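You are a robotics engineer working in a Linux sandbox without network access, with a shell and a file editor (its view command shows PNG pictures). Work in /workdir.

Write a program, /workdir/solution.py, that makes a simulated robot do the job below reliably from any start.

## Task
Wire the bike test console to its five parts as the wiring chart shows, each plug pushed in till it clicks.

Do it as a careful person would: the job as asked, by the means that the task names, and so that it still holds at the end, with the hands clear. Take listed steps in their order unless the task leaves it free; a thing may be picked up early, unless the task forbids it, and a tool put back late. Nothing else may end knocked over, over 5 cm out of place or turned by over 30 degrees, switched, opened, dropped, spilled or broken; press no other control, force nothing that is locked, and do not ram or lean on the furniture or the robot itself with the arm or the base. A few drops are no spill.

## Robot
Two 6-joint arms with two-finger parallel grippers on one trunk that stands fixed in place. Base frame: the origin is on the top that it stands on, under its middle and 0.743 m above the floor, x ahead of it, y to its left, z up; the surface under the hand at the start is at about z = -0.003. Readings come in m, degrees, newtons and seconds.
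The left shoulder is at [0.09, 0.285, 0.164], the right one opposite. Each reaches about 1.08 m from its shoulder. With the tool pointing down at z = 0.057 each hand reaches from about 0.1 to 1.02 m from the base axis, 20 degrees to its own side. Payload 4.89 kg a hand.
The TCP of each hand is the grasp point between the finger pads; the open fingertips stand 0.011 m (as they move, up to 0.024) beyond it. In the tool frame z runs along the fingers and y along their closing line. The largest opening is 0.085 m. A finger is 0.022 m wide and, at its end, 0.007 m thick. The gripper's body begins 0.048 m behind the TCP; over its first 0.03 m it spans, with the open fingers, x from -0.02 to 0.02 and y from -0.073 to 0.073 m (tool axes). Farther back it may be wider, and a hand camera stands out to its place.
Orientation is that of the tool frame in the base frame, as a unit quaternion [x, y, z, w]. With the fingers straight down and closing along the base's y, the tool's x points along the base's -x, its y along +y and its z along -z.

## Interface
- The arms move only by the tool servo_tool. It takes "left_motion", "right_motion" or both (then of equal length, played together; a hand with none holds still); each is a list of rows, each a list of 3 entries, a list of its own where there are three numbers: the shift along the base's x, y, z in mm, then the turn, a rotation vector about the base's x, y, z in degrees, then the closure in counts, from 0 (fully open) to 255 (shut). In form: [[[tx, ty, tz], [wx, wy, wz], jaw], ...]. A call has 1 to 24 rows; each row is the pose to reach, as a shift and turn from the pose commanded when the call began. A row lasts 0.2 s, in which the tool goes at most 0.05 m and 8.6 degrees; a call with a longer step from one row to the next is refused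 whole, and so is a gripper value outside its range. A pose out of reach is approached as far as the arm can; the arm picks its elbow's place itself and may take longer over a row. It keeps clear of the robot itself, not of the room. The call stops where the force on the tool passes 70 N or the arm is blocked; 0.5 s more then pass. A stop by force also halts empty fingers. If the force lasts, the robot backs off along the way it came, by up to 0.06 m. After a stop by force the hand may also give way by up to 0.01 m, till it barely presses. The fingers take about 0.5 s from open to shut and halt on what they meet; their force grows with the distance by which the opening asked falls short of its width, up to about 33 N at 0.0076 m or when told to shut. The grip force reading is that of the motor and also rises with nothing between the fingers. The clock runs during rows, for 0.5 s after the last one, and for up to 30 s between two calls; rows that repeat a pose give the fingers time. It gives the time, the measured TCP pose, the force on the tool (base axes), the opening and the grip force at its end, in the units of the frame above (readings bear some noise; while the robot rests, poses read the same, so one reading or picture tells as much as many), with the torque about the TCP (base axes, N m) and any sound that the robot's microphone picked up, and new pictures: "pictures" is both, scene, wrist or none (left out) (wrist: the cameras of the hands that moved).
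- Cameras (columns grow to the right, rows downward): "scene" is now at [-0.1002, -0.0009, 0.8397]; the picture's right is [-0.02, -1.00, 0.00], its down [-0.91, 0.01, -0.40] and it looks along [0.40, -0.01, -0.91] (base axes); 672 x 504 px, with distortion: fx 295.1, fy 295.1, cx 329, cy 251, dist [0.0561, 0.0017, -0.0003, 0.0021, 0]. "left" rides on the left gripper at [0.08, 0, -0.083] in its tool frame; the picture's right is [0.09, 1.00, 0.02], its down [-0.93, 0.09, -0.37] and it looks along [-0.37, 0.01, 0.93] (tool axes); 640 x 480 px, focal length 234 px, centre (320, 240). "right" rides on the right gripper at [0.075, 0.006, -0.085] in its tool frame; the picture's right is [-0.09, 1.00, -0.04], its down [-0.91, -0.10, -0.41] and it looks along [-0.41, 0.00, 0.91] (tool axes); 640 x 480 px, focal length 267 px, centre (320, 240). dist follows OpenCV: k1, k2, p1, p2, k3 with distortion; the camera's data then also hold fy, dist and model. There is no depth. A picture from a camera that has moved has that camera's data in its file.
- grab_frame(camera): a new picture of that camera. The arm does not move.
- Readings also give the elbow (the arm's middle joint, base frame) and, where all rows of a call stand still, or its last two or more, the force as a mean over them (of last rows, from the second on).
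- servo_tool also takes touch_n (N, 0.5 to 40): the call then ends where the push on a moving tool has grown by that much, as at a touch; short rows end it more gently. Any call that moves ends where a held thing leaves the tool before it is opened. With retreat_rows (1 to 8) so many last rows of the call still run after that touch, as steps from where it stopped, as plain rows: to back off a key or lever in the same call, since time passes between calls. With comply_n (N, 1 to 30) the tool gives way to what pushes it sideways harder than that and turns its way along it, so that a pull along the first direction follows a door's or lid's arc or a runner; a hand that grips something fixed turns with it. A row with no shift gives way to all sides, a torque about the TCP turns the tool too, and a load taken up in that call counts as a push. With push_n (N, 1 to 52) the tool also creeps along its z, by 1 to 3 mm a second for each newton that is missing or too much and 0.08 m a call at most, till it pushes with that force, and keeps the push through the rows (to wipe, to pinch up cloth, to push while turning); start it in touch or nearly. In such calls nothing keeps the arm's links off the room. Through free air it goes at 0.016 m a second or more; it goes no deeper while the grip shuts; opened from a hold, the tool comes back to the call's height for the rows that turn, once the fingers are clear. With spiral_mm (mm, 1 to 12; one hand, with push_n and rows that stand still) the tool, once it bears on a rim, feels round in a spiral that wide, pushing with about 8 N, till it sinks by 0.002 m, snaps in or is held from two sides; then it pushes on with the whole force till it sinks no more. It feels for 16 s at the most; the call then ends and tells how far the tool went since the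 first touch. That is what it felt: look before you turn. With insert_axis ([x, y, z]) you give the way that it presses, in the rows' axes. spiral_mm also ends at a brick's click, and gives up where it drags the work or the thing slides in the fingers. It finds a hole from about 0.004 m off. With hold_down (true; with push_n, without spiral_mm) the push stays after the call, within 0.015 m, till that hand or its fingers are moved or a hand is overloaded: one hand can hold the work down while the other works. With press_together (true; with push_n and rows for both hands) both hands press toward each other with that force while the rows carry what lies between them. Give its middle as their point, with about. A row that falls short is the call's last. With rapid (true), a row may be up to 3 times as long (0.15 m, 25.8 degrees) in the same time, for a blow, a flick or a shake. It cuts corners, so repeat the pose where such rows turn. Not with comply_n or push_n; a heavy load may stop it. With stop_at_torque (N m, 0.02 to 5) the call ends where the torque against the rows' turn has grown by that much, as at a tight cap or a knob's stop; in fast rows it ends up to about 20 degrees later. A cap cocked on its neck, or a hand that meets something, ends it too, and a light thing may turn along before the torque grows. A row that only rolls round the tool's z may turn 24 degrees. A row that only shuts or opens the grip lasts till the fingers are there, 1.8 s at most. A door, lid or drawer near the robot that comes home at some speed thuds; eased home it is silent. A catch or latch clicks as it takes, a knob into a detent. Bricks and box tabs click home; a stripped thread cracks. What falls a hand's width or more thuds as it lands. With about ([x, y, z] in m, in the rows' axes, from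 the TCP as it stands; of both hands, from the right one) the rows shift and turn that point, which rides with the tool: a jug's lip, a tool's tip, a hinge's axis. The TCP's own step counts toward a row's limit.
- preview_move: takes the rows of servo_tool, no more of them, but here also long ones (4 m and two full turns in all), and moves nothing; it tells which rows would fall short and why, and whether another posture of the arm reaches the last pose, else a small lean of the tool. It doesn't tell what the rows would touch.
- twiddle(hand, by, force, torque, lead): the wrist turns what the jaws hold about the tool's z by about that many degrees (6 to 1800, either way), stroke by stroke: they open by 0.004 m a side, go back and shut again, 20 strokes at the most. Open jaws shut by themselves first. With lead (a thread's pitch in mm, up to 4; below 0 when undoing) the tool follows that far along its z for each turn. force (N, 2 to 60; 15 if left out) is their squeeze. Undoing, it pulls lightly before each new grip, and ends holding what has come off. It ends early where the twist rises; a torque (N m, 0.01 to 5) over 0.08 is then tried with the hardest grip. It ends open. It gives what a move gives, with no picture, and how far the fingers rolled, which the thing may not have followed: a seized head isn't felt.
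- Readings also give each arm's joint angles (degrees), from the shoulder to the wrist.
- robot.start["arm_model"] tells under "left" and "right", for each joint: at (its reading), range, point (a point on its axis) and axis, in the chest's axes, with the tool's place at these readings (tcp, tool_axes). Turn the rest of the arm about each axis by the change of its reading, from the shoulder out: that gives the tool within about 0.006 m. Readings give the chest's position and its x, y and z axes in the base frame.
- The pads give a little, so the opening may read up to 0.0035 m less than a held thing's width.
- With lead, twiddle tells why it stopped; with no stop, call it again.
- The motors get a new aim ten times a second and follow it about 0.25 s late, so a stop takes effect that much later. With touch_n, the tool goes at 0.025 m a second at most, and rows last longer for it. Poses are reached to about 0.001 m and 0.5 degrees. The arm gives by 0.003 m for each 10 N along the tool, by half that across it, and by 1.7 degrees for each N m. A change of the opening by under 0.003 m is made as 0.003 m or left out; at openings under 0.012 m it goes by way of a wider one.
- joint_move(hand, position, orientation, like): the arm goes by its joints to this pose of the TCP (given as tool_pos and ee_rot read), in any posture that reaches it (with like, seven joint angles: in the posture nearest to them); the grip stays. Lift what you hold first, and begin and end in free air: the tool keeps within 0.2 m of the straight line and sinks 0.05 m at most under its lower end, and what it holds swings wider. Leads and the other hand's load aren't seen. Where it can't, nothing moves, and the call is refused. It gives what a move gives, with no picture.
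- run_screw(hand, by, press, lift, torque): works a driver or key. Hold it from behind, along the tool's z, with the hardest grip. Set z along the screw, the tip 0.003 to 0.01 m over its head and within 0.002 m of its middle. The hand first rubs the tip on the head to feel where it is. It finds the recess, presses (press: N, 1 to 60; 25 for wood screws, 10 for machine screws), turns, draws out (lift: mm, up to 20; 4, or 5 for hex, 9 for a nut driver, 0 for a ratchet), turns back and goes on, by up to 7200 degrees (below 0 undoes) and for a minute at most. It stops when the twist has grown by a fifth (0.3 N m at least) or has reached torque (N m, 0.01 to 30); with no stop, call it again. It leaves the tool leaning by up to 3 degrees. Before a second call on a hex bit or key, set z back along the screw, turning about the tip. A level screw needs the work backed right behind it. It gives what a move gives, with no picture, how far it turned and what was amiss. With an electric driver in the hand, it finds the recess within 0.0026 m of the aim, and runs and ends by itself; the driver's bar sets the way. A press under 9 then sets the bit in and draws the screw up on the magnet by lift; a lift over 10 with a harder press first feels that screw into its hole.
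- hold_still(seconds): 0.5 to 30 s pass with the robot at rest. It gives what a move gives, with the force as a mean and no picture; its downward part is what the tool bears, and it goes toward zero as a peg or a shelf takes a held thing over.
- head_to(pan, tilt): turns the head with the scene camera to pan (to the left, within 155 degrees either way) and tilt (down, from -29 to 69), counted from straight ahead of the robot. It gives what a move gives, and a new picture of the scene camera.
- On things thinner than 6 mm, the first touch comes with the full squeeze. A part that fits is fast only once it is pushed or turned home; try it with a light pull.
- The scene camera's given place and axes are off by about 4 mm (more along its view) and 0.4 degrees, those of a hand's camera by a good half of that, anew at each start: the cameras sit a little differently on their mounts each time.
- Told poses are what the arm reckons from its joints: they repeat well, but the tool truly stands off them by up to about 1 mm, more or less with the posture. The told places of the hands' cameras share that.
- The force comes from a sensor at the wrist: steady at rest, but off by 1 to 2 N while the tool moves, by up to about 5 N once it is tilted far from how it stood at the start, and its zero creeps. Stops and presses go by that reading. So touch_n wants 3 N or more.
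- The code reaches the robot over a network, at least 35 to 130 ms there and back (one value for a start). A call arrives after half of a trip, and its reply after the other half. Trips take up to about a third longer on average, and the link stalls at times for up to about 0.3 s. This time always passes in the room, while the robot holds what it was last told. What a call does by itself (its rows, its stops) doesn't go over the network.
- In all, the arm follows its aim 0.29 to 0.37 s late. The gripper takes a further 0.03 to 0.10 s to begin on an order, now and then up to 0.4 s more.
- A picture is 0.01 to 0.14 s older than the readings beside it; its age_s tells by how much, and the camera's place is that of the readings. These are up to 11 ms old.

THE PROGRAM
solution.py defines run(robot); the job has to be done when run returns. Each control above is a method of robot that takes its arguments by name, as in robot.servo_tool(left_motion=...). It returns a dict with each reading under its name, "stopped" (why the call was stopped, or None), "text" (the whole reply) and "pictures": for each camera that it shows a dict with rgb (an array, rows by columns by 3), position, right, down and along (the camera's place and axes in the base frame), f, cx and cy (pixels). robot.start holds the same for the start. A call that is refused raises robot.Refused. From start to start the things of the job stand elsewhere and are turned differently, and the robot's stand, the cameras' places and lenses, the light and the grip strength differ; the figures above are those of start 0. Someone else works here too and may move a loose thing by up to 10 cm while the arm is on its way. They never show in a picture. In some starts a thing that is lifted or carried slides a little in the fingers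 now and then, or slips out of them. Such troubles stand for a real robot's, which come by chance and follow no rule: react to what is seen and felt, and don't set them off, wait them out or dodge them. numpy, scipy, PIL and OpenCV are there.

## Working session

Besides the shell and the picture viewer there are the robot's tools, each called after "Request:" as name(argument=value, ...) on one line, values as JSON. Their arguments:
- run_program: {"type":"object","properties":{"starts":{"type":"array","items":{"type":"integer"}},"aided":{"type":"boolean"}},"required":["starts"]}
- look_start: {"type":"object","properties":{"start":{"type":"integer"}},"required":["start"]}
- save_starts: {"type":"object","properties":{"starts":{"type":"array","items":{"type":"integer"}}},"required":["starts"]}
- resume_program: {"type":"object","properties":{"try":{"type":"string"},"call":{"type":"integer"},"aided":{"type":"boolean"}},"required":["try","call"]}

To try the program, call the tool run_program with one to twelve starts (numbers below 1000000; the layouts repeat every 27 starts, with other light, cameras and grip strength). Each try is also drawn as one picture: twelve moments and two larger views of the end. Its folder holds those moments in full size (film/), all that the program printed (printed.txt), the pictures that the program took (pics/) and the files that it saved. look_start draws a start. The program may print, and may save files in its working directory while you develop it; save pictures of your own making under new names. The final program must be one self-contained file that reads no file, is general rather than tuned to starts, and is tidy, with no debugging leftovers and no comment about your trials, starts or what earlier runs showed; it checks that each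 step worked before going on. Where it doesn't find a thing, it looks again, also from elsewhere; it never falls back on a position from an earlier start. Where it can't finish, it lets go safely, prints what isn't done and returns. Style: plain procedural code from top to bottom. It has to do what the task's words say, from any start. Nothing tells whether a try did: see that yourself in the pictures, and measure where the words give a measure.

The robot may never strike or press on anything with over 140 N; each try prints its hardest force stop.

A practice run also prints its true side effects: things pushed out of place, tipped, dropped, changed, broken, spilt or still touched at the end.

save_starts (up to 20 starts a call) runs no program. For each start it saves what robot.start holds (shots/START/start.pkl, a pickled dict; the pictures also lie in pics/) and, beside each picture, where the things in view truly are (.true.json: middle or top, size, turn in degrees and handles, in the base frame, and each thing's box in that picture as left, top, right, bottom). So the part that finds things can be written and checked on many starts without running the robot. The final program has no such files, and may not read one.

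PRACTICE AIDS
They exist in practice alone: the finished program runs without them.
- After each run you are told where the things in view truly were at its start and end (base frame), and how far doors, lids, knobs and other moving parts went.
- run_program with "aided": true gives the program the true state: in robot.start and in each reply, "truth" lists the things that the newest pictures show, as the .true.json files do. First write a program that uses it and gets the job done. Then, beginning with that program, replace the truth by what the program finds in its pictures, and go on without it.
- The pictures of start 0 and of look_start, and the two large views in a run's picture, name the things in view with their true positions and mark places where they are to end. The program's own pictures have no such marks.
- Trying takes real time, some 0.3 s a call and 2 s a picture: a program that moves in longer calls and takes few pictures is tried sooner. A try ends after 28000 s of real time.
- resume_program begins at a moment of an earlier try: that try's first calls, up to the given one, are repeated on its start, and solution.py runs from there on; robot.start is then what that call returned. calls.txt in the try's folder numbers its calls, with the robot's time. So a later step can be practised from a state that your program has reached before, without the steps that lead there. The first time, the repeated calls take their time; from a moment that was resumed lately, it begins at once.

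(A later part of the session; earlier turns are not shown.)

View /workdir/view/a.png

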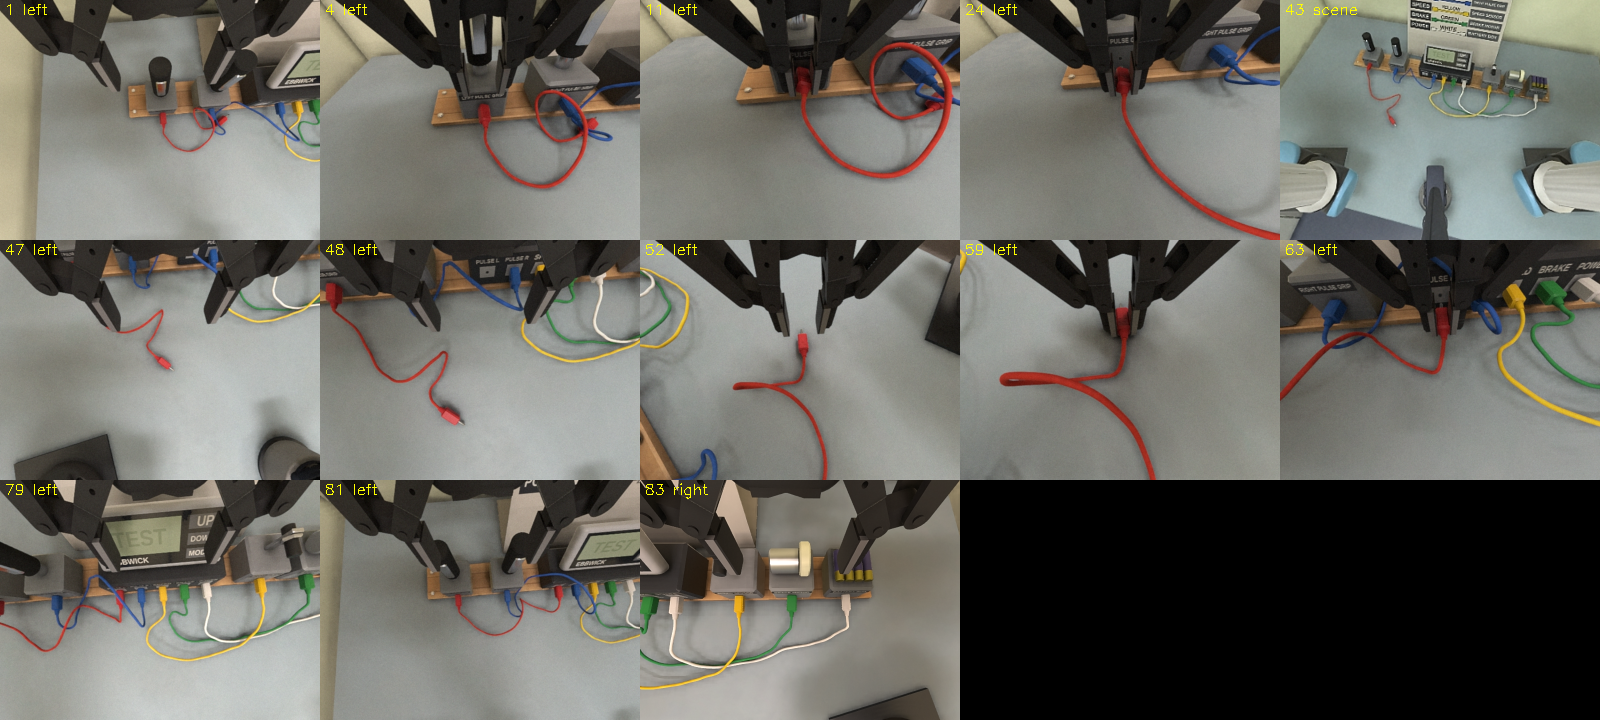

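```bash
cd /workdir && ls && wc -l parts/*.py && cat build.sh && cat parts/10_geom.py
```

```text
base0.py
brief.sh
build.sh
calls.py
collect.py
crop.py
depth.py
dev.py
e40.py
e41.py
e42.py
e43.py
e44.py
e45.py
e46.py
e47.py
e48.py
e49.py
ed.py
ends.py
exp.py
fk.py
fp.py
heldstat.py
main.py
mont.py
odd.sh
parts
pics
pics.py
replay.py
runs
scenes.py
scenesb.py
scenesw.py
shots
snap.py
solution.py
src
start0
sum.sh
t1.py
t10.py
t11.py
t12.py
t13.py
t14.py
t15.py
t16.py
t17.py
t18.py
t19.py
t2.py
t20.py
t21.py
t22.py
t23.py
t24.py
t25.py
t26.py
t27.py
t28.py
t29.py
t3.py
t30.py
t31.py
t32.py
t33.py
t34.py
t35.py
t36.py
t37.py
t4.py
t5.py
t6.py
t7.py
t8.py
t9.py
tail.py
tr.sh
view
  259 parts/10_geom.py
  114 parts/20_cam.py
  158 parts/30_rig.py
   76 parts/40_map.py
   85 parts/41_fit.py
   97 parts/42_find.py
  207 parts/50_plan.py
  347 parts/60_act.py
  186 parts/70_run.py
 1529 total
#!/bin/sh
cd /workdir; cat parts/[0-9]*.py > main.py
if [ "$1" = final ]; then cp main.py solution.py; else cat main.py tail.py > solution.py; fi
python3 -c "import ast;ast.parse(open('solution.py').read())" && wc -l main.py
"""Wires the bike test console to its five parts.

The head camera finds the rail, reads the chart and spots the plugs. The hand cameras measure sockets and plugs.
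Each plug is then taken by its sides, carried to its socket and pushed in till it clicks.
"""
import re

import cv2
import numpy as np
from scipy import ndimage
from scipy.optimize import least_squares
from scipy.spatial.transform import Rotation

MM = 0.001
DEG = np.pi / 180
UP = np.array([0.0, 0.0, 1.0])
HANDS = ("left", "right")
SIDE = {"left": 1, "right": -1}

# The gripper
FINGERS_DOWN = np.diag([-1.0, 1.0, -1.0])
PAD_HALF, PAD_THICK, OPEN_TIP, SHUT_TIP = 11 * MM, 7.5 * MM, 10.7 * MM, 24 * MM
BACKING_THICK, BACKING_FROM, WIDE = 14 * MM, 6 * MM, 85 * MM
GAPS, COUNTS = np.array([0, 11.2, 18.4, 28.5, 35.2, 52.5, 85]) * MM, [255, 220, 200, 170, 150, 100, 0]

# The leads
KINDS = {"red": "jack", "blue": "jack", "yellow": "jack", "green": "block", "white": "barrel"}
HUES = {"red": (28, 32, 0.9), "yellow": (82, 29, 0.85), "green": (155, 42, 0.55), "blue": (240, 42, 0.55)}
BODY, HEIGHT, CORD = 28.6 * MM, 13.5 * MM, 0.36
LYING, HANGING = 4.5 * MM, 30 * MM
SHAPES = {"jack": {"width": 13.5 * MM, "nose": 14.4 * MM}, "barrel": {"width": 13.5 * MM, "nose": 9.9 * MM},
          "block": {"width": 16.5 * MM, "nose": 13.4 * MM}}

# The rig: sockets 0 to 4 are the console's ports in the order of the chart's rows, 5 to 9 those of their parts
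SOCKET_KINDS = ["jack", "jack", "jack", "block", "barrel"] * 2
SOCKET_PLACES = np.array([0.083, 0.0415, 0, -0.0415, -0.083, 0.33, 0.21, -0.19, -0.28, -0.375])
PORT_PITCH, SOCKET_HEIGHT = 42 * MM, 41.2 * MM
PROUD = 2.6 * MM
CLICK = "snap|click"

# An empty hand is brisk; with a lead it is slow and stops at a light tug; down to the table it is slower still
BRISK = 45 * MM
FIRMLY = {"pace": 8 * MM, "touch_n": 8}
GENTLY = {"pace": 5 * MM, "touch_n": 5}
SOFTLY = {"pace": 2 * MM, "touch_n": 4}


# ---------------------------------------------------------------- geometry

def heading(yaw):
    """The level unit vectors ahead and to the left for a yaw."""
    return np.array([np.cos(yaw), np.sin(yaw), 0.0]), np.array([-np.sin(yaw), np.cos(yaw), 0.0])


def attitude(yaw, pitch=0.0, roll=0.0):
    """The axes (ahead, left, up) of a body that is turned, rolled and pitched nose up."""
    return Rotation.from_euler("ZXY", [yaw, roll, -pitch]).as_matrix()


def wrap(angle):
    return (angle + np.pi) % (2 * np.pi) - np.pi


def placed(pose, points):
    """Points of a body in the base frame. A pose is [x, y, z, yaw, pitch, roll]; a hand's pitch is called lean."""
    return pose[:3] + np.asarray(points) @ attitude(*pose[3:]).T


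def local(pose, points):
    return (np.asarray(points) - pose[:3]) @ attitude(*pose[3:])


def nudged(pose, ahead=0.0, left=0.0, up=0.0):
    return np.r_[pose[:3] + attitude(pose[3]) @ [ahead, left, up], pose[3:]]


def tool_axes(pose):
    return attitude(*pose[3:]) @ FINGERS_DOWN


def distance(first, second):
    return np.linalg.norm(first[:2] - second[:2])


# ---------------------------------------------------------------- arms

def measured(job, hand, near_yaw=0.0):
    axes = Rotation.from_quat(job["reply"][hand + "_ee_rot"]).as_matrix()
    yaw, roll, pitch = Rotation.from_matrix(axes @ FINGERS_DOWN).as_euler("ZXY")
    return np.r_[job["reply"][hand + "_tool_pos"], near_yaw + wrap(yaw - near_yaw), -pitch, roll]


def force(job, hand):
    return np.array(job["reply"][hand + "_contact_force"])


def finger_gap(job, hand):
    return job["reply"][hand + "_finger_gap"]


def heard(job, sound):
    return bool(re.search(f"heard:.*({sound})", job["reply"]["text"]))


def path_through(start, poses, pace, turn=7.5 * DEG):
    path = []
    for pose in poses:
        change = pose - start
        count = int(np.ceil(max(0.5, np.linalg.norm(change[:3]) / pace, np.linalg.norm(change[3:]) / turn)))
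        path += [start + change * (i + 1) / count for i in range(count)]
        start = pose
    return path


def motion(job, hand, path):
    start = job["aim"][hand]
    jaw = int(round(np.interp(job["gap"][hand], GAPS, COUNTS)))
    turns = [Rotation.from_matrix(tool_axes(pose) @ tool_axes(start).T).as_rotvec(degrees=True) for pose in path]
    return {hand + "_motion": [[((pose[:3] - start[:3]) / MM).tolist(), turn.tolist(), jaw]
                               for pose, turn in zip(path, turns)]}


def arm_joints(job, hand, path):
    """Where the elbow and the three wrist joints stand as a hand goes along a path from where it is."""
    model = job["robot"].start["arm_model"][hand]
    angles, places = (np.array(job["reply"][hand + "_joint angles"]) - model["at"]) * DEG, []
    for pose in np.repeat(path, 3, axis=0):
        turn, shift, points, axes = np.eye(3), np.array(job["robot"].start["chest position"]), [], []
        turns = Rotation.from_rotvec(angles[:, None] * model["axis"]).as_matrix()
        for joint_turn, point, axis in zip(turns, model["point"], model["axis"]):
            points.append(turn @ point + shift)
            axes.append(turn @ axis)
            turn = turn @ joint_turn
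            shift = points[-1] - turn @ point
        tcp = turn @ model["tcp"] + shift
        askew = Rotation.from_matrix(tool_axes(pose) @ model["tool_axes"] @ turn.T).as_rotvec()
        change = np.linalg.lstsq(np.c_[np.cross(axes, tcp - points), axes].T, np.r_[pose[:3] - tcp, askew], 0.01)[0]
        angles += np.clip(change, -0.5, 0.5)
        places.append(points[3:])
    return np.array(places[2::3])


def arm_room(job, hand, path):
    """For each pose of a path, how much room the arm has to the side walls, the chart, the rig and the table."""
    if not job["walls"]:
        return np.ones(len(path))
    behind, left, height = np.moveaxis(local(job["rail"], arm_joints(job, hand, path)), -1, 0)
    walls = np.minimum(job["walls"][0] - left, job["walls"][1] + left) - [0.05, 0.06, 0.06, 0.1]
    chart = np.max([0.01 + 0.4 * height - behind, np.abs(left) - 0.35, height - 0.48], 0)
    rig = np.maximum(-0.045 - behind, height - 0.23) + [0, 0, 0, 1]
    return np.min([walls, chart, rig, 0.2 - behind, height - 0.08], (0, 2))


def passable(job, hand, path):
    """How many poses of a path an arm can follow before it runs short of room."""
    room = arm_room(job, hand, [job["aim"][hand]] + path)
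    return np.argmin(np.r_[room[1:] > min(-0.01, room[0] - 0.002), False])


def move(job, hand, poses, pace=BRISK, look=False, pressing=False, **options):
    """Moves a hand through poses, pace being the way for each row. Tells whether it got there."""
    path = path_through(job["aim"][hand], poses, pace)
    free = passable(job, hand, path)
    whole, path = free == len(path), path[:free] or [job["aim"][hand]]
    path += path[-1:] * look
    while path:
        part, path = path[:24], path[24:]
        pictures = "wrist" if look and not path else "none"
        job["reply"] = job["robot"].servo_tool(**motion(job, hand, part), pictures=pictures, **options)
        job["popped"] |= heard(job, "pop")
        if job["reply"]["stopped"]:
            job["care"][hand] = GENTLY
        now = measured(job, hand, part[-1][3])
        off = np.linalg.norm(now[:3] - part[-1][:3]) + 0.04 * np.linalg.norm(now[3:] - part[-1][3:])
        failed = job["reply"]["stopped"] or (off > 8 * MM and not pressing)
        job["aim"][hand] = now if failed or (off > 2 * MM and pictures == "wrist" and not pressing) else part[-1]
        if failed:
            return False
    return whole


def set_gap(job, hand, gap):
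    job["gap"][hand] = gap
    move(job, hand, [job["aim"][hand]], pressing=True)


def in_reach(job, hand, poses):
    path = poses[:1] + path_through(poses[0], poses[1:], 0.08, 60 * DEG)
    if arm_room(job, hand, path_through(job["aim"][hand], poses[:1], 0.15, 40 * DEG) + path)[-len(path):].min() < 0:
        return False
    return not job["robot"].preview_move(**motion(job, hand, path[:24])).get(hand + " hand would fall short")


def hand_points(gap):
    """Points all over a hand (ahead, left, up): pads, links, body, the box before it and the camera behind it."""
    half = gap / 2 / MM
    boxes = [(-11, 11, half + 8, -23, 15), (-17, 17, half + 30, 17, 48), (-20, 20, 70, 48, 100),
             (-37, 37, 30, 100, 250), (33, 57, 20, 85, 125), (-100, -40, 35, 82, 125)]
    grids = [np.meshgrid(np.linspace(back, front, 4), np.linspace(-side, side, 7), np.linspace(low, high, 5))
             for back, front, side, low, high in boxes]
    return np.vstack([np.stack(grid, -1).reshape(-1, 3) for grid in grids]) * MM


def clear_of_rig(job, poses, gap, margin=3 * MM):
    """Whether a hand at these poses keeps off the rail, what stands on it, the seated plugs and the chart."""
    points = hand_points(gap)
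    behind, left, height = local(job["rail"], np.vstack([placed(pose, points) for pose in poses])).T
    blocks = [(-0.011, 0, 0.45, 0.016), (0, 0, 0.11, 0.072), (0.085, 0, 0.3, 0.2), (0.14, 0, 0.3, 0.45)]
    blocks += [(0.015 + 0.009 * i, 0, 0.1, 0.105 + 0.011 * i) for i in range(6)]
    blocks += [(0, place, 0.038, 0.072) for place in job["places"][5:]]
    blocks += [(0.02, place, 0.018, 0.175) for place in job["places"][5:7]]
    blocks += [(0.008, place, 0.04, 0.127) for place in job["places"][7:]]
    blocks += [(-0.045, job["places"][socket], 0.008, 0.049) for socket in job["seated"]]
    return not any(((behind > front - margin) & (np.abs(left - middle) < half + margin) & (height < top + margin)).any()
                   for front, middle, half, top in blocks)


def at_least(pose, z):
    return np.r_[pose[:2], max(pose[2], z), pose[3:]]


def flights(job, hand, pose, heights):
    """Ways for an empty hand to a pose that are clear of the rig: straight ones first, then roundabout ones."""
    start, gap = job["aim"][hand], max(job["gap"][hand], finger_gap(job, hand))
    past_other_hand = min(start[1] * SIDE[hand], pose[1] * SIDE[hand]) < -0.05 and max(start[2], pose[2]) > 0.4
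    for stops in [[]] * (not past_other_hand) + [[(0.38, 0.05)], [(0.3, -0.04)], [(0.39, 0.33), (0.39, 0.15)]]:
        for height in heights:
            ends = [at_least(end, job["rail"][2] + height) for end in (start, pose)]
            between = [np.r_[x, y * SIDE[hand], np.min(ends, 0)[2], np.mean(ends, 0)[3:]] for x, y in stops]
            if not job["walls"] or clear_of_rig(job, path_through(ends[0], between + ends[1:], 15 * MM), gap, 0.01):
                yield [ends[0], *between, ends[1], pose]
    yield [at_least(start, 0.24), at_least(pose, 0.24), pose]


def fly(job, hand, pose, look=False, heights=(0, 0.12, 0.17, 0.23)):
    """Takes an empty hand to a pose, or as near to it as its arm has room to go.

    A hand that has met something goes with care till it is parked again."""
    options = []
    for way in flights(job, hand, pose, heights):
        path = [job["aim"][hand]] + path_through(job["aim"][hand], way, BRISK)
        options.append((np.linalg.norm((path[passable(job, hand, path[1:])] - pose)[:3]), way))
        if options[-1][0] < 1e-6:
            break
    return move(job, hand, min(options, key=lambda option: option[0])[1], look=look, **job["care"][hand])


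def park(job, hand):
    """Takes a hand up, out of the head camera's view and the other arm's way. Tells whether it is there."""
    rest = np.array([0.3, 0.18 * SIDE[hand], 0.62, 0, 0, 0])
    for first in (0.2, 0.1, 0.3):
        if np.allclose(job["aim"][hand], rest) or fly(job, hand, rest, heights=(first, 0.12, 0.07)):
            job["care"][hand] = {}
            return True
        if job["reply"]["stopped"]:
            break
    return False
```

```bash
cd /workdir && cat parts/60_act.py
```

```text
# ---------------------------------------------------------------- handling plugs

def holds_on(job, hand, width, squarely=False):
    """Whether the fingers have a thing of a width between them; unless squarely, also from corner to corner."""
    return 0.8 * width - 1.5 * MM < finger_gap(job, hand) < 1.35 * width + MM and not (
        squarely and abs(finger_gap(job, hand) - width) > 1.3 * MM)


def shed_cord(job, hand, over, way, tug):
    """Rids a hand of a cord that hangs on it: tips it both ways low over the table, then pulls while it is tipped."""
    side, gap = SIDE[hand], job["gap"][hand]
    left = side * np.clip(side * local(job["rail"], over[:3])[1], -0.1, 0.25)
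    move(job, hand, [at_least(over, job["aim"][hand][2])], **FIRMLY)
    job["care"][hand] = FIRMLY
    fly(job, hand, on_rail(job, -0.12, left, 0.12, -way * side * 90 * DEG))
    low = job["aim"][hand]
    first, second = (np.r_[low[:4], lean * way * DEG, 0] for lean in (-60, 60))
    if clear_of_rig(job, [first, low, second], WIDE):
        move(job, hand, [first], **FIRMLY)
        set_gap(job, hand, WIDE)
        if move(job, hand, [second], **FIRMLY):
            move(job, hand, [at_least(second, CORD + 0.04)], **dict(FIRMLY, touch_n=tug))
        set_gap(job, hand, gap)
        move(job, hand, [second, low], **FIRMLY)


def let_go(job, hand, gap):
    """Opens the fingers and parks the hand, feeling all the way for the tug of a cord that may hang on it."""
    set_gap(job, hand, gap)
    job["held"], start = None, job["aim"][hand]
    for attempt, tug in enumerate((0, 6, 6, 12, 12, 30, 30)):
        if attempt:
            shed_cord(job, hand, start, -(-1) ** attempt, tug)
        job["care"][hand] = dict(FIRMLY, touch_n=max(5, tug / 2))
        move(job, hand, [at_least(job["aim"][hand], 0.21)], **job["care"][hand])
        if not job["reply"]["stopped"] and (park(job, hand) or not job["reply"]["stopped"]):
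            return
    job["caught"] += 1


def carry(job, hand, way, look=False):
    """Takes a held lead along a way. At a tug it goes back a little, so that the cords are slack again."""
    path = path_through(job["aim"][hand], way, GENTLY["pace"])
    if move(job, hand, way, look=look, **GENTLY):
        return True
    if job["reply"]["stopped"]:
        reached = np.linalg.norm((path - job["aim"][hand])[:, :3], axis=1).argmin()
        move(job, hand, path[reached::-1][:13], **FIRMLY)
    return False


def put_down(job, hand):
    """Lays the held plug on a free place near by, or else right below."""
    held, now = job["held"], job["aim"][hand]
    if finger_gap(job, hand) > 2 * MM:
        ground = job["overview"]
        points = ground["points"][::10, ::10].reshape(-1, 3)
        taken = np.any([lead for colour, lead in ground["leads"].items() if colour != held["colour"]], 0)
        costs = place_costs(job, ground, taken, points, held["colour"]) + np.linalg.norm(points - now[:3], axis=1)
        for point in points[np.argsort(costs)[:36:3]]:
            end = pose_with(held["middle"], point, now[3], held["lean"])
            way = in_reach(job, hand, [end]) and carrying_way(job, hand, now, end)
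            if way:
                carry(job, hand, way)
                break
        now = job["aim"][hand]
        rest = np.r_[placed(now, held["middle"])[:2], job["table"][hand] + HEIGHT / 2 + 2 * MM]
        move(job, hand, [pose_with(held["middle"], rest, now[3], held["lean"])], **SOFTLY)
    let_go(job, hand, held["gap"])


def hover(job, hand, plug, hold, grip):
    """Looks at a plug again from just above its grip. Returns its pose by all looks, or None if it has been moved."""
    job["gap"][hand] = max(hold["gap"], 30 * MM)
    above = nudged(grip, up=0.055)
    if not (fly(job, hand, above, look=True) or move(job, hand, [above], look=True)):
        return None
    pose, shares = fit_lying(job, hand, plug["views"] + [hand_view(job, hand)], plug["colour"], plug["pose"])
    return pose if shares[-1] > 0.3 or hold["step"] else None


def take(job, hand, hold, grip, highest):
    """Lowers the open fingers round a hold and eases them shut, unless their tips stop higher over its underside.

    Round a cord they feel for the table first."""
    job["gap"][hand] = hold["gap"]
    if not move(job, hand, [nudged(grip, up=20 * MM)], **GENTLY):
        return False
    unloaded = force(job, hand)[2]
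    unhindered = move(job, hand, [nudged(grip, up=-3 * MM * bool(hold["step"]))], **SOFTLY)
    if hold["step"] or not unhindered or force(job, hand)[2] - unloaded > 4:
        short = measured(job, hand)[2] - grip[2]
        if hold["tips"] + short > hold["raised"] + highest:
            return False
        move(job, hand, [nudged(grip, up=short + 0.8 * MM)])
    for gap in [*np.arange(hold["gap"], max(hold["width"] - 2 * MM, 12 * MM), -3.6 * MM)[1:], 0]:
        set_gap(job, hand, gap)
    return True


def tipping_way(job, hand, plug, grip, end):
    """A way that rolls a flat-nosed plug onto its face just over the table, or None."""
    point, angle = local(grip, plug["pose"][:3]), np.clip(-1.5 * cant(plug), -52 * DEG, 52 * DEG)
    rolls = np.array([1, -1]) * angle * (-1) ** len(job["pinched"]) if abs(cant(plug)) > 70 * DEG else [angle]
    for roll in rolls:
        place = np.r_[placed(end, point)[:2], job["table"][hand] + 0.009 + 0.017 * roll ** 2]
        tipped = pose_with(point, place, end[3], end[4], roll * np.sign(np.cos(grip[3] - plug["pose"][3])))
        way = [nudged(grip, up=0.03), nudged(tipped, up=0.02), tipped]
        if clear_of_rig(job, way, 0.03) and in_reach(job, hand, way):
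            return way
    return None


def shift_plug(job, hand, ground, plug, goal, tries):
    """Lays a plug where the fingers can get at it; the more tries it has had, the farther off."""
    least = 0.055 + 0.004 * plug["pinned"] if plug["pinned"] else min(0.03 + 0.015 * tries, 0.08)
    options = shifts(job, hand, ground, plug, least, goal)
    options.sort(key=lambda shift: shift[0] + 0.1 * sum(distance(shift[1]["at"], at) < 0.012 for at in job["pinched"]))
    for _, hold, place in options[:6] + options[6:60:4]:
        turn = np.pi * (abs(wrap(hold["at"][3] - job["rail"][3])) > 110 * DEG)
        for lean, roll in np.array([(0, 0), (-15, 0), (15, 0), (-28, 0), (0, 14), (0, -14)]) * DEG:
            grip = grip_pose(job, hand, hold, lean, roll, turn)
            end = np.r_[placed(place, local(hold["at"], grip[:3])), grip[3] + wrap(place[3] - hold["at"][3]), grip[4:]]
            way = [nudged(grip, up=0.02), at_least(end, grip[2] + 0.02), nudged(end, up=2 * MM)]
            if clear_of_rig(job, [grip, end], hold["gap"]) and in_reach(job, hand, [nudged(grip, up=0.05), grip, end]):
                job["pinched"].append(hold["at"])
                if hover(job, hand, plug, hold, grip) is None:
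                    return False
                if cant(plug) and not hold["step"]:
                    way = tipping_way(job, hand, plug, grip, end) or way
                moved = take(job, hand, hold, grip, 8 * MM) and holds_on(job, hand, hold["width"])
                way = [nudged(pose, up=job["aim"][hand][2] - grip[2]) for pose in way]
                moved = moved and carry(job, hand, way[:-1])
                if not job["gap"][hand]:
                    move(job, hand, [nudged(job["aim"][hand], up=way[-1][2] - job["aim"][hand][2])], **SOFTLY)
                let_go(job, hand, hold["gap"] + 4 * MM)
                return moved
    return False


def in_hand(job, hand, guess):
    """How the held plug seems to sit in the fingers, told from how it was taken, and how well that fits."""
    held, pose = job["held"], measured(job, hand)
    axes = attitude(*pose[3:]) @ attitude(0, -held["lean"])
    view = dict(seen_from(hand_view(job, hand), placed(pose, held["middle"]), axes), table=held["table"])
    if held["colour"] == "white":
        shaded = sample(view["rgb"], project(view, [[[x * MM, 0, 0] for x in range(-14, 10, 2)]]))
        view["table"] = np.median(shaded, (0, 1)) / [2.3, 2.0, 1.7]
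    askew = np.interp(finger_gap(job, hand) / held["width"], [1.05, 1.2, 1.3], [0, 22 * DEG, 45 * DEG])
    fits = []
    for sunk, pitch in ((0, 0), (3, 0), (0, 12), (0, -12)):
        for roll in {askew, -askew}:
            start = np.r_[guess[:5] + [0, 0, -sunk * MM, 0, pitch * DEG], roll]
            fits.append(fit_plug([view], held["colour"], job["scale"], start, (1, 0.4, 1.5, 0.7, 4, 1 + 10 * askew),
                                 np.r_[guess[:5] * [1, 0, 1, 0, 1], roll]))
        seat, (share,) = max(fits, key=lambda fit: fit[1])
        if share > 0.6:
            break
    return seat, share


def pick_up(job, hand, plug, hold, lean):
    """Grips a plug by its sides, with the hand at a lean to it. Tells whether it sits right in the fingers."""
    pose = hover(job, hand, plug, hold, plugging_grip(job, hand, plug, hold, lean))
    if pose is None:
        return False
    hold = dict(hold, at=np.r_[placed(pose, local(plug["pose"], hold["at"][:3])), pose[3], 0, 0])
    grip, squarely = plugging_grip(job, hand, dict(plug, pose=pose), hold, lean), KINDS[plug["colour"]] == "block"
    if take(job, hand, hold, grip, 4.5 * MM) and holds_on(job, hand, hold["width"], squarely):
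        job["held"] = dict(hold, hand=hand, colour=plug["colour"], lean=lean, table=plug["views"][0]["table"],
                           middle=local(measured(job, hand), pose[:3]) * [1, 0, 1], slip=np.zeros(6))
        job["held"]["seat"], share = in_hand(job, hand, np.zeros(6))
        if share > 0.2 and np.abs(job["held"]["seat"][:3]).max() < 3.5 * MM:
            return True
    let_go(job, hand, hold["gap"])
    return False


def still_held(job, hand):
    """Measures how far the plug has slid in the fingers. Tells whether it is still fit to be pushed home."""
    held = job["held"]
    seat, share = in_hand(job, hand, held["seat"])
    slip = seat * [1, 0, 1, 0, 1, 0]
    if abs(placed(slip, [BODY, 0, 0])[2]) > 2.7 * MM or abs(slip[4]) > 8 * DEG:
        held["slip"] = slip
    return holds_on(job, hand, held["width"]) and share > 0.2 and np.abs(slip[:3]).max() < 4.5 * MM


def nose_clear(job, hand, socket):
    """Whether no other cord lies on the held plug's nose or before the socket, where it would be pinched.

    A cord that shows there time after time is taken to lie on the rail below."""
    held, view = job["held"], hand_view(job, hand)
    ahead, left = np.meshgrid(np.arange(-16 - plug_size(job, held["colour"], "nose") / MM, -7), np.arange(-8, 9))
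    strip = placed(np.r_[job["sockets"][hand][socket], job["rail"][3]], np.stack([ahead, left, 0 * left], -1) * MM)
    ratio = (sample(view["rgb"], project(view, strip)) + 4) / (held["table"] + 4)
    others = set(HUES if KINDS[held["colour"]] == "block" else KINDS) - {held["colour"]}
    fouled = any((tint(ratio, colour)[1] > 0.6).sum() > 11 for colour in others)
    job["fouled"][socket] += fouled
    return not fouled or job["fouled"][socket] > 3


def home_pose(job, socket, roll):
    """The hand's pose at which the held plug is fully in a socket."""
    held, yaw = job["held"], job["rail"][3]
    nose = plug_size(job, held["colour"], "nose")
    tip = held["middle"] + attitude(0, -held["lean"]) @ placed(held["slip"], [BODY * job["scale"] / 2 + nose, 0, 0])
    bottom = job["sockets"][held["hand"]][socket] + nose * heading(yaw)[0]
    return pose_with(tip, bottom, yaw, held["lean"] - held["slip"][4], roll)


def wiggle(job, hand):
    """Rocks a plug that binds in its socket, keeping up the push. Tells whether it clicked."""
    aim, held = job["aim"][hand], job["held"]
    mouth = held["middle"] + attitude(0, -held["lean"]) @ [BODY / 2 + 4 * MM, 0, 0]
    lag = np.r_[measured(job, hand)[:3] - aim[:3], 0, 0, 0]
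    for yaw, lean in np.array([(0, 5), (0, -5), (3, 0), (-3, 0), (0, 0)]) * DEG:
        rocked = pose_with(mouth, placed(aim, mouth), aim[3] + yaw, aim[4] + lean, aim[5])
        if clear_of_rig(job, [rocked + lag], held["width"], 0) or not (yaw or lean):
            move(job, hand, [rocked], pressing=True)
            if heard(job, CLICK):
                return True
    return False


def push(job, hand, home, nose, out):
    """Pushes the held plug home from so far out, giving way sideways. Tells whether it clicked, missed or stuck."""
    axes, unloaded = attitude(home[3]), force(job, hand)
    aim, clicked, binding = nudged(home, ahead=2.5 * MM - out), False, 27
    for _ in range(18):
        move(job, hand, [aim], pace=2.6 * MM, pressing=True)
        load = (force(job, hand) - unloaded) @ axes
        short = (home[:3] - measured(job, hand)[:3]) @ axes[:, 0]
        if clicked and (-load[0] > 22 or (-load[0] > 12 and short < MM)):
            break
        clicked = clicked or heard(job, CLICK)
        if not clicked and short > nose - 2.2 * MM and -load[0] > 11:
            return "missed"
        if -load[0] > 50 or short < -4 * MM or job["reply"]["stopped"]:
            break
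        if not clicked and -load[0] > binding:
            clicked, binding = wiggle(job, hand), binding + 12
        aim = nudged(job["aim"][hand], 2.5 * MM, *np.clip(load[1:] / 5, -1, 1) * MM)
    move(job, hand, [np.r_[measured(job, hand)[:3], job["aim"][hand][3:]]], pace=5 * MM, pressing=True)
    return "clicked" if clicked else "stuck"


def insert(job, hand, home, nose):
    """Pushes the held plug into the socket, feeling round for it if need be. Tells whether it clicked."""
    for left, up in ((0, 0), (0, 1.8), (0, -1.8), (1.8, 0), (-1.8, 0), (0, 3.6), (0, -3.6)):
        trial = nudged(home, 0, left * MM, up * MM)
        before = nudged(trial, ahead=-nose - 4 * MM)
        move(job, hand, [before], pace=8 * MM)
        outcome = push(job, hand, trial, nose, nose)
        if outcome == "clicked":
            return True
        move(job, hand, [before], pace=5 * MM)
        if outcome == "stuck" or finger_gap(job, hand) < 8 * MM:
            break
    move(job, hand, [nudged(home, ahead=-nose - 16 * MM)], pace=5 * MM)
    return False


def deliver(job, hand, step, roll):
    """Carries the held plug to its socket and pushes it home, or else lays it down. Tells whether it clicked."""
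    held, socket = job["held"], step["socket"]
    nose = plug_size(job, held["colour"], "nose")
    before = nudged(home_pose(job, socket, roll), ahead=-nose - 16 * MM)
    arrived = False
    for draw in (True, False) if step["draw"] else (False,):
        way = not arrived and plugging_way(job, hand, job["aim"][hand], before, dict(step, draw=draw))
        if way:
            arrived = carry(job, hand, way + [before], look=True)
    if arrived and still_held(job, hand) and nose_clear(job, hand, socket):
        home = home_pose(job, socket, roll)
        if clear_of_rig(job, [home], held["width"], 0) and insert(job, hand, home, nose):
            job["seated"][socket] = roll
            let_go(job, hand, finger_gap(job, hand) + 9 * MM)
            return True
    put_down(job, hand)
    return False


def look_at_seats(job, sockets):
    """A hand near some sockets, and the plugs that it sees in them; it looks again at any that don't seem home."""
    hand = max(job["sockets"], key=lambda hand: SIDE[hand] * job["places"][sockets[0] % 5 + 5])
    heights = (0.14, 0.17, 0.2, 0.23)
    view = look_from(job, hand, on_rail(job, -0.05, job["places"][sockets].mean(), 0), heights, -15 * DEG)
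    plugs = [seated_plug(job, hand, view, socket) for socket in sockets]
    for i, socket in enumerate(sockets):
        for behind in (-0.09, -0.03):
            if plugs[i] is None or plugs[i]["out"] > PROUD:
                view = look_from(job, hand, on_rail(job, behind, job["places"][socket], 0), heights, -15 * DEG)
                plugs[i] = seated_plug(job, hand, view, socket) or plugs[i]
    return hand, plugs


def grip_seated(job, hand, plug, socket):
    """Grips a plug that is in a socket. Tells whether it is held."""
    hold = dict(body_hold(job, hand, plug, play=9 * MM), roll=job["seated"].pop(socket))
    grips = {lean: plugging_grip(job, hand, plug, hold, lean) for lean in np.array([15, 8, 22, 3]) * DEG}
    leans = [lean for lean, grip in grips.items()
             if clear_of_rig(job, [grip], hold["gap"]) and in_reach(job, hand, [grip, nudged(grip, ahead=-32 * MM)])]
    gripped = bool(leans) and pick_up(job, hand, plug, hold, leans[0])
    job["seated"][socket] = hold["roll"]
    return gripped


def check_seats(job):
    """Looks whether the plugs are still in their sockets, and pushes home those that stand out."""
    job["popped"], job["loose"] = False, []
    for group in (range(5), (5, 6), (7, 8, 9)):
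        sockets = [socket for socket in group if socket in job["seated"]]
        if not sockets:
            continue
        hand, plugs = look_at_seats(job, sockets)
        for socket, plug in zip(sockets, plugs):
            if plug is None:
                del job["seated"][socket]
            elif plug["out"] > PROUD:
                job["loose"].append(socket)
                if grip_seated(job, hand, plug, socket):
                    home = nudged(job["aim"][hand], ahead=plug["out"])
                    push(job, hand, home, plug_size(job, plug["colour"], "nose"), plug["out"])
                    let_go(job, hand, job["held"]["gap"])
        park(job, hand)


def redo_lead(job, colour):
    """Unplugs the one seated end of a lead whose other end can't be had, lifts the lead out by it and lays it anew."""
    socket = next(socket for socket in job["seated"] if job["colours"][socket] == colour)
    hand, (plug,) = look_at_seats(job, [socket])
    if plug is None:
        del job["seated"][socket]
    elif sight_socket(job, hand, socket % 5 + 5) and grip_seated(job, hand, plug, socket):
        move(job, hand, [nudged(job["aim"][hand], ahead=-30 * MM)], pace=2.5 * MM)
        if holds_on(job, hand, job["held"]["width"]):
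            del job["seated"][socket]
            aloft = np.array([0.26, 0.14 * SIDE[hand], CORD + 0.11, job["rail"][3], job["held"]["lean"], 0])
            way = carrying_way(job, hand, job["aim"][hand], aloft)
            lifted = way and carry(job, hand, way)
            deliver(job, hand, {"socket": socket % 5 + 5, "draw": not lifted}, 0.0)
        else:
            let_go(job, hand, job["held"]["gap"])
    park(job, hand)
```

```bash
cd /workdir && cat parts/70_run.py; cat snap.py; cat sum.sh; cat ends.py; cat depth.py
```

```text
# ---------------------------------------------------------------- the order of the work

def open_sockets(job, colour):
    """The sockets that a lead has yet to be plugged into, from left to right."""
    sockets = [i for i in range(10) if job["colours"][i] == colour and i not in job["seated"]]
    return sorted(sockets, key=lambda i: -job["places"][i])


def opposed(job, first, second):
    """Whether two leads go to opposite ends of the rail. Such leads are too short to be hooked into each other."""
    return np.prod([job["places"][job["colours"].index(colour) + 5] for colour in (first, second)]) < 0


def setbacks(job, colour, place):
    return sum(past == colour and distance(there, place) < 0.02 for past, there in job["setbacks"])


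def overview(job):
    """The head camera's map of the table, with where each lead lies and where its loose plugs seem to be."""
    view = make_view(job["robot"].grab_frame(camera="scene")["pictures"]["scene"])
    ground = table_map(job, view, on_rail(job, -0.17, 0, HEIGHT / 2)[:3], (0.25, 0.6), 2 * MM)
    ground["spots"] = {colour: plug_spots(ground, colour, job["scale"])
                       for colour in KINDS if open_sockets(job, colour)}
    ground["leads"] = {}
    for colour, cover in ground["cover"].items():
        rims = ndimage.binary_dilation(ground["cover"]["red"] + ground["cover"]["yellow"] > 0.3, iterations=2)
        labels, _ = ndimage.label((cover > 0.3) & ~(rims & (colour == "white")), np.ones((3, 3)))
        ground["leads"][colour] = (np.bincount(labels.ravel()) > 40)[labels] & (labels > 0)
    return ground


def lead_curve(first, second):
    """Roughly how a cord lies between two ends (behind, left): as half an ellipse toward the robot."""
    second = first + (second - first) * min(1, 0.9 * CORD / (distance(first, second) + MM))
    depth = np.sqrt(max(0.05 ** 2, 2 * (CORD / np.pi) ** 2 - distance(first, second) ** 2 / 4))
    turns = np.linspace(0, np.pi, 40)[:, None]
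    return (first + second) / 2 + (first - second) / 2 * np.cos(turns) - [depth, 0] * np.sin(turns)


def rate_step(job, loose, colour, pose, socket):
    """A step that takes a loose plug to a socket, with the trouble that it would meet and make."""
    ground, sockets = job["overview"], open_sockets(job, colour)
    begun = [job["colours"][i] for i in job["seated"]]
    reach = ndimage.binary_dilation(ground["leads"][colour], iterations=3)
    rivals = [other for other, lead in ground["leads"].items() if opposed(job, colour, other) and (reach & lead).any()]
    fingers = placed(pose, [[x * MM, y * MM, 0] for x in range(-14, 9, 3) for y in range(-16, 17, 2)])
    cost = 0.7 * any(on_map(ground, lead * 1.0, fingers).max() > 0.5
                     for other, lead in ground["leads"].items() if other != colour)
    cost += 8 * any(len(open_sockets(job, other)) == 1 and colour not in begun[begun.index(other):] for other in rivals)
    ends = np.array([[-0.04, job["places"][i]] for i in (socket, (socket + 5) % 10)])
    curves, draw = [], False
    if len(sockets) == 1 or any(open_sockets(job, other) for other in rivals):
        curves.append((lead_curve(*ends), True))
    if len(sockets) == 2:
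        mates = [local(job["rail"], there[:3])[:2] for other, there in loose if other == colour and there is not pose]
        mate = mates[0] if mates else ends[1]
        middle = local(job["rail"], np.vstack([ground["points"][reach], pose[:3]]).mean(0))[:2]
        side = np.linalg.det([mate - middle, local(job["rail"], pose[:3])[:2] - middle])
        twisted = not mates or socket != sockets[int(side < 0)] or (ends[0, 1] - mate[1]) * side < 0
        draw = twisted or any(other in begun for other in rivals)
        cost += 2 * twisted + draw * (0.5 if socket >= 5 else 30) + 3 * (not mates)
        curves.append((lead_curve(ends[0], np.array([-0.13, ends[1, 1]]) if draw else mate - [0.024, 0]), False))
    for other, there in loose:
        point, burdens = local(job["rail"], there[:3])[:2], [0]
        for curve, final in curves if other != colour else ():
            near = np.linalg.norm(curve - point, axis=1).min()
            curve = curve[curve[:, 1].argsort()]
            inside = point[0] > np.interp(point[1], curve[:, 1], curve[:, 0], left=1, right=1)
            hooked = final * opposed(job, colour, other) * (10 if other in begun else 1.5)
            burdens.append(np.clip(2 - near / 0.02, 0, 1) * (1.5 if final else 0.8) + inside * (0.4 * final + hooked))
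        cost += max(burdens)
    return {"cost": cost, "colour": colour, "pose": pose, "socket": socket, "draw": draw}


def next_step(job):
    """Looks over the table and picks the plug to do next; where one isn't seen, a place to look for it."""
    job["overview"] = overview(job)
    spots = job["overview"]["spots"]
    loose = [(colour, pose) for colour in spots for _, pose in spots[colour][:len(open_sockets(job, colour))]]
    steps = [rate_step(job, loose, colour, pose, socket)
             for colour, pose in loose for socket in open_sockets(job, colour)]
    for colour in spots:
        sockets = open_sockets(job, colour)
        known = min([step["cost"] for step in steps if step["colour"] == colour], default=0)
        places = [(13 - score, pose) for score, pose in spots[colour][len(sockets):]]
        places += [(15, on_rail(job, behind, left, HEIGHT / 2)) for behind in (-0.07, -0.19) for left in (0, 0.3, -0.3)]
        steps += [{"cost": known + cost, "colour": colour, "pose": pose, "socket": max(sockets),
                   "draw": len(sockets) == 2} for cost, pose in places]
    return min(steps, key=lambda step: step["cost"] + setbacks(job, step["colour"], step["pose"]) ** 2)


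def pick_hand(job, step):
    """The hand that can take a plug to its socket, else one that can at least shift it."""
    middle = (step["pose"][1] + on_rail(job, 0, job["places"][step["socket"]], 0)[1]) / 2
    hands = sorted(job["sockets"], key=lambda hand: -SIDE[hand] * middle,
                   reverse=setbacks(job, step["colour"], step["pose"]) % 3 == 2)
    holds = {hand: body_hold(job, hand, step) for hand in hands}
    for hand in hands:
        if plugging_plan(job, hand, step, holds[hand], step):
            return hand
    return next((hand for hand in hands if in_reach(job, hand, [grip_pose(job, hand, holds[hand], 0)])), hands[0])


def work_on(job, hand, step):
    """Plugs in the plug of a step, or lays it free if it can't be taken as it lies. Tells whether it is in."""
    colour, place = step["colour"], step["pose"]
    if not sight_socket(job, hand, step["socket"]):
        return False
    for _ in range(3):
        ground = look_down(job, hand, place)
        plugs = [plug for plug in ground["plugs"] if plug["colour"] == colour]
        if not plugs:
            return False
        plug = min(plugs, key=lambda plug: distance(plug["pose"], place) - 0.03 * plug["share"])
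        if distance(plug["pose"], place) < 0.04:
            break
        place = plug["pose"]
    look_aside(job, hand, ground, plug)
    for socket in open_sockets(job, colour):
        if np.linalg.norm(placed(plug["pose"], [BODY / 2 + 4 * MM, 0, 0]) - job["sockets"][hand][socket]) < 9 * MM:
            job["seated"][socket], job["popped"] = 0.0, True
            return True
    tries = setbacks(job, colour, place)
    hold = plugging_hold(job, hand, ground, plug, 5 + 25 * min(tries, 2))
    flat = dict(plug, pose=plug["pose"] * [1, 1, 1, 1, 0, 0])
    plan = plugging_plan(job, hand, plug if hold else flat, hold or body_hold(job, hand, flat), step)
    if hold and plan and tries % 3 != 2 and (tries > 2 or not plug["pinned"]):
        return pick_up(job, hand, plug, hold, plan["lean"]) and deliver(job, hand, step, plan["roll"])
    goal = None if plan else on_rail(job, -0.11, job["places"][step["socket"]] / 2, 0)[:3]
    shift_plug(job, hand, ground, plug, goal, tries)
    return False


def wire_up(job):
    for hand in HANDS:
        park(job, hand)
    if not find_rig(job):
        return
    for hand in HANDS:
        prepare(job, hand)
    for _ in range(60 if job["sockets"] else 0):
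        if job["caught"] > 2:
            print("Not done: a cord is caught on a hand and won't come off.")
            return
        if len(job["seated"]) < 10:
            in_the_way = [hand for hand in job["sockets"] if not park(job, hand)]
            step = next_step(job)
            hand, colour = in_the_way[0] if in_the_way else pick_hand(job, step), step["colour"]
            plugged = work_on(job, hand, step)
            park(job, hand)
            job["setbacks"].append((colour, step["pose"]))
            stalled = len(open_sockets(job, colour)) == 1 and [past for past, _ in job["setbacks"]].count(colour) >= 5
            if stalled and not plugged:
                redo_lead(job, colour)
            if stalled or plugged:
                job["setbacks"] = [setback for setback in job["setbacks"] if setback[0] != colour]
        if job["popped"] or len(job["seated"]) == 10:
            check_seats(job)
            job["checks"] += len(job["seated"]) == 10
            if len(job["seated"]) == 10 and (not job["loose"] or job["checks"] >= 3):
                return


def run(robot):
    job = {"robot": robot, "reply": robot.start, "gap": dict.fromkeys(HANDS, WIDE), "mount": {}, "surveys": {},
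           "sockets": {}, "sighted": {}, "table": {}, "places": SOCKET_PLACES.copy(), "colours": None, "walls": [],
           "seated": {}, "loose": [], "setbacks": [], "pinched": [], "held": None, "popped": False, "checks": 0,
           "fouled": [0] * 10, "caught": 0, "care": {hand: {} for hand in HANDS}, "rail": np.zeros(6)}
    job["aim"] = {hand: measured(job, hand) for hand in HANDS}
    try:
        wire_up(job)
    except robot.Refused as refusal:
        print("The robot refused a move:", refusal)
        if job["held"]:
            put_down(job, job["held"]["hand"])
        for hand in HANDS:
            let_go(job, hand, max(job["gap"][hand], 25 * MM))
    if job["colours"] is None:
        print("Not done: the rail and its chart were not found, so nothing is wired.")
        return
    missing = [socket for socket in range(10) if socket not in job["seated"] or socket in job["loose"]]
    for socket in missing:
        where = "its part" if socket >= 5 else "the console"
        print(f"Not done: the {job['colours'][socket]} lead is not home in {where}.")
    if not missing:
        print("All ten plugs clicked and are seen in their sockets.")
# usage: snap.py RUN CALL 'python body using job'  -> solution.py that resumes with the job state of that moment
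import sys,pickle,base64,zlib,numpy as np
from replay import replay
run,n=sys.argv[1],int(sys.argv[2]); import os
f=f'view/job_{run}_{n}.pkl'
if not os.path.exists(f):
    G=replay(run,n); job={k:v for k,v in G['_J']['job'].items() if k not in('robot','reply','overview','surveys')}
    pickle.dump(job,open(f,'wb'))
job=pickle.load(open(f,'rb'))
src=open('main.py').read()
loop=src[src.index('    for _ in range(60 if'):src.index('def run(robot)')]
np.set_printoptions(precision=8,threshold=9999)
open('solution.py','w').write(src+f'''
def go_on(job):
{loop}
def wire_up(job):
    from numpy import array
    _J["job"]=job; aim=job["aim"]; job.update({job!r}); job["surveys"]={{h:[] for h in HANDS}}
    job["aim"]={{h:measured(job,h,job["aim"][h][3]) for h in HANDS}}
    for h in HANDS: job["sighted"][h]=set(range(10))
    {sys.argv[3]}
'''+open('tail.py').read())
print(job['seated'],job['gap'],job['held'] and job['held']['colour'])
#!/bin/bash
# one line per try
for d in runs/$1*; do t=$d/trace.txt; echo "${d#runs/} steps $(grep -c NEXT $t) shiftF $(grep -c 'SHIFT False' $t) plugF $(grep -c 'PLUG False' $t) redo $(grep -c REDO $t) missed $(grep -c 'push missed' $t) stuck $(grep -c 'push stuck' $t) pickF $(grep -c 'pick_up failed' $t) slip $(grep -c SLIP $t) shed $(grep -c SHED $t) foul $(grep -c FOULED $t) limit $(grep -c 'its limit' $t) blocked $(grep -c blocked $t) sounds $(grep -o "heard: [a-z ,]*" $t | sort | uniq -c | tr -s ' \n' ' ')"; done
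import sys,glob,cv2,numpy as np
# charts (first head picture) and the last hand pictures of each try
ds=sorted(glob.glob(f'runs/{sys.argv[1]}*'),key=lambda d:int(d.split('start')[1])); ims=[]
num=lambda f:int(f.split('/')[-1].split('_')[0])
for d in ds:
    f=sorted(glob.glob(d+'/film/*.png'))[-1]; im=cv2.imread(f); h,w=im.shape[:2]
    im=cv2.resize(im[int(h*.14):int(h*.68),int(w*.24):int(w*.76)],(480,374),interpolation=cv2.INTER_CUBIC)
    cv2.putText(im,d[9:],(4,16),0,0.55,(0,0,255),2); ims.append(im)
while len(ims)%4: ims.append(ims[0]*0)
cv2.imwrite('view/a.png',np.vstack([np.hstack(ims[i:i+4]) for i in range(0,len(ims),4)]))
import numpy as np,sys
# per try: x y (mm) of R R B B Y Y G G W W at the end; prints how far each stands out from the jacks' line
for line in open(sys.argv[1]):
    v=line.split(); P=np.array(v[1:],float).reshape(10,2)
    off=np.array([0]*6+[.5]*2+[2.25]*2)   # shorter noses move the middle back
    a=np.polyfit(P[:,1],P[:,0]+off,1); out=(np.polyval(a,P[:,1])-P[:,0]-off)/np.hypot(1,a[0])
    print(v[0],np.round(out,1))
```

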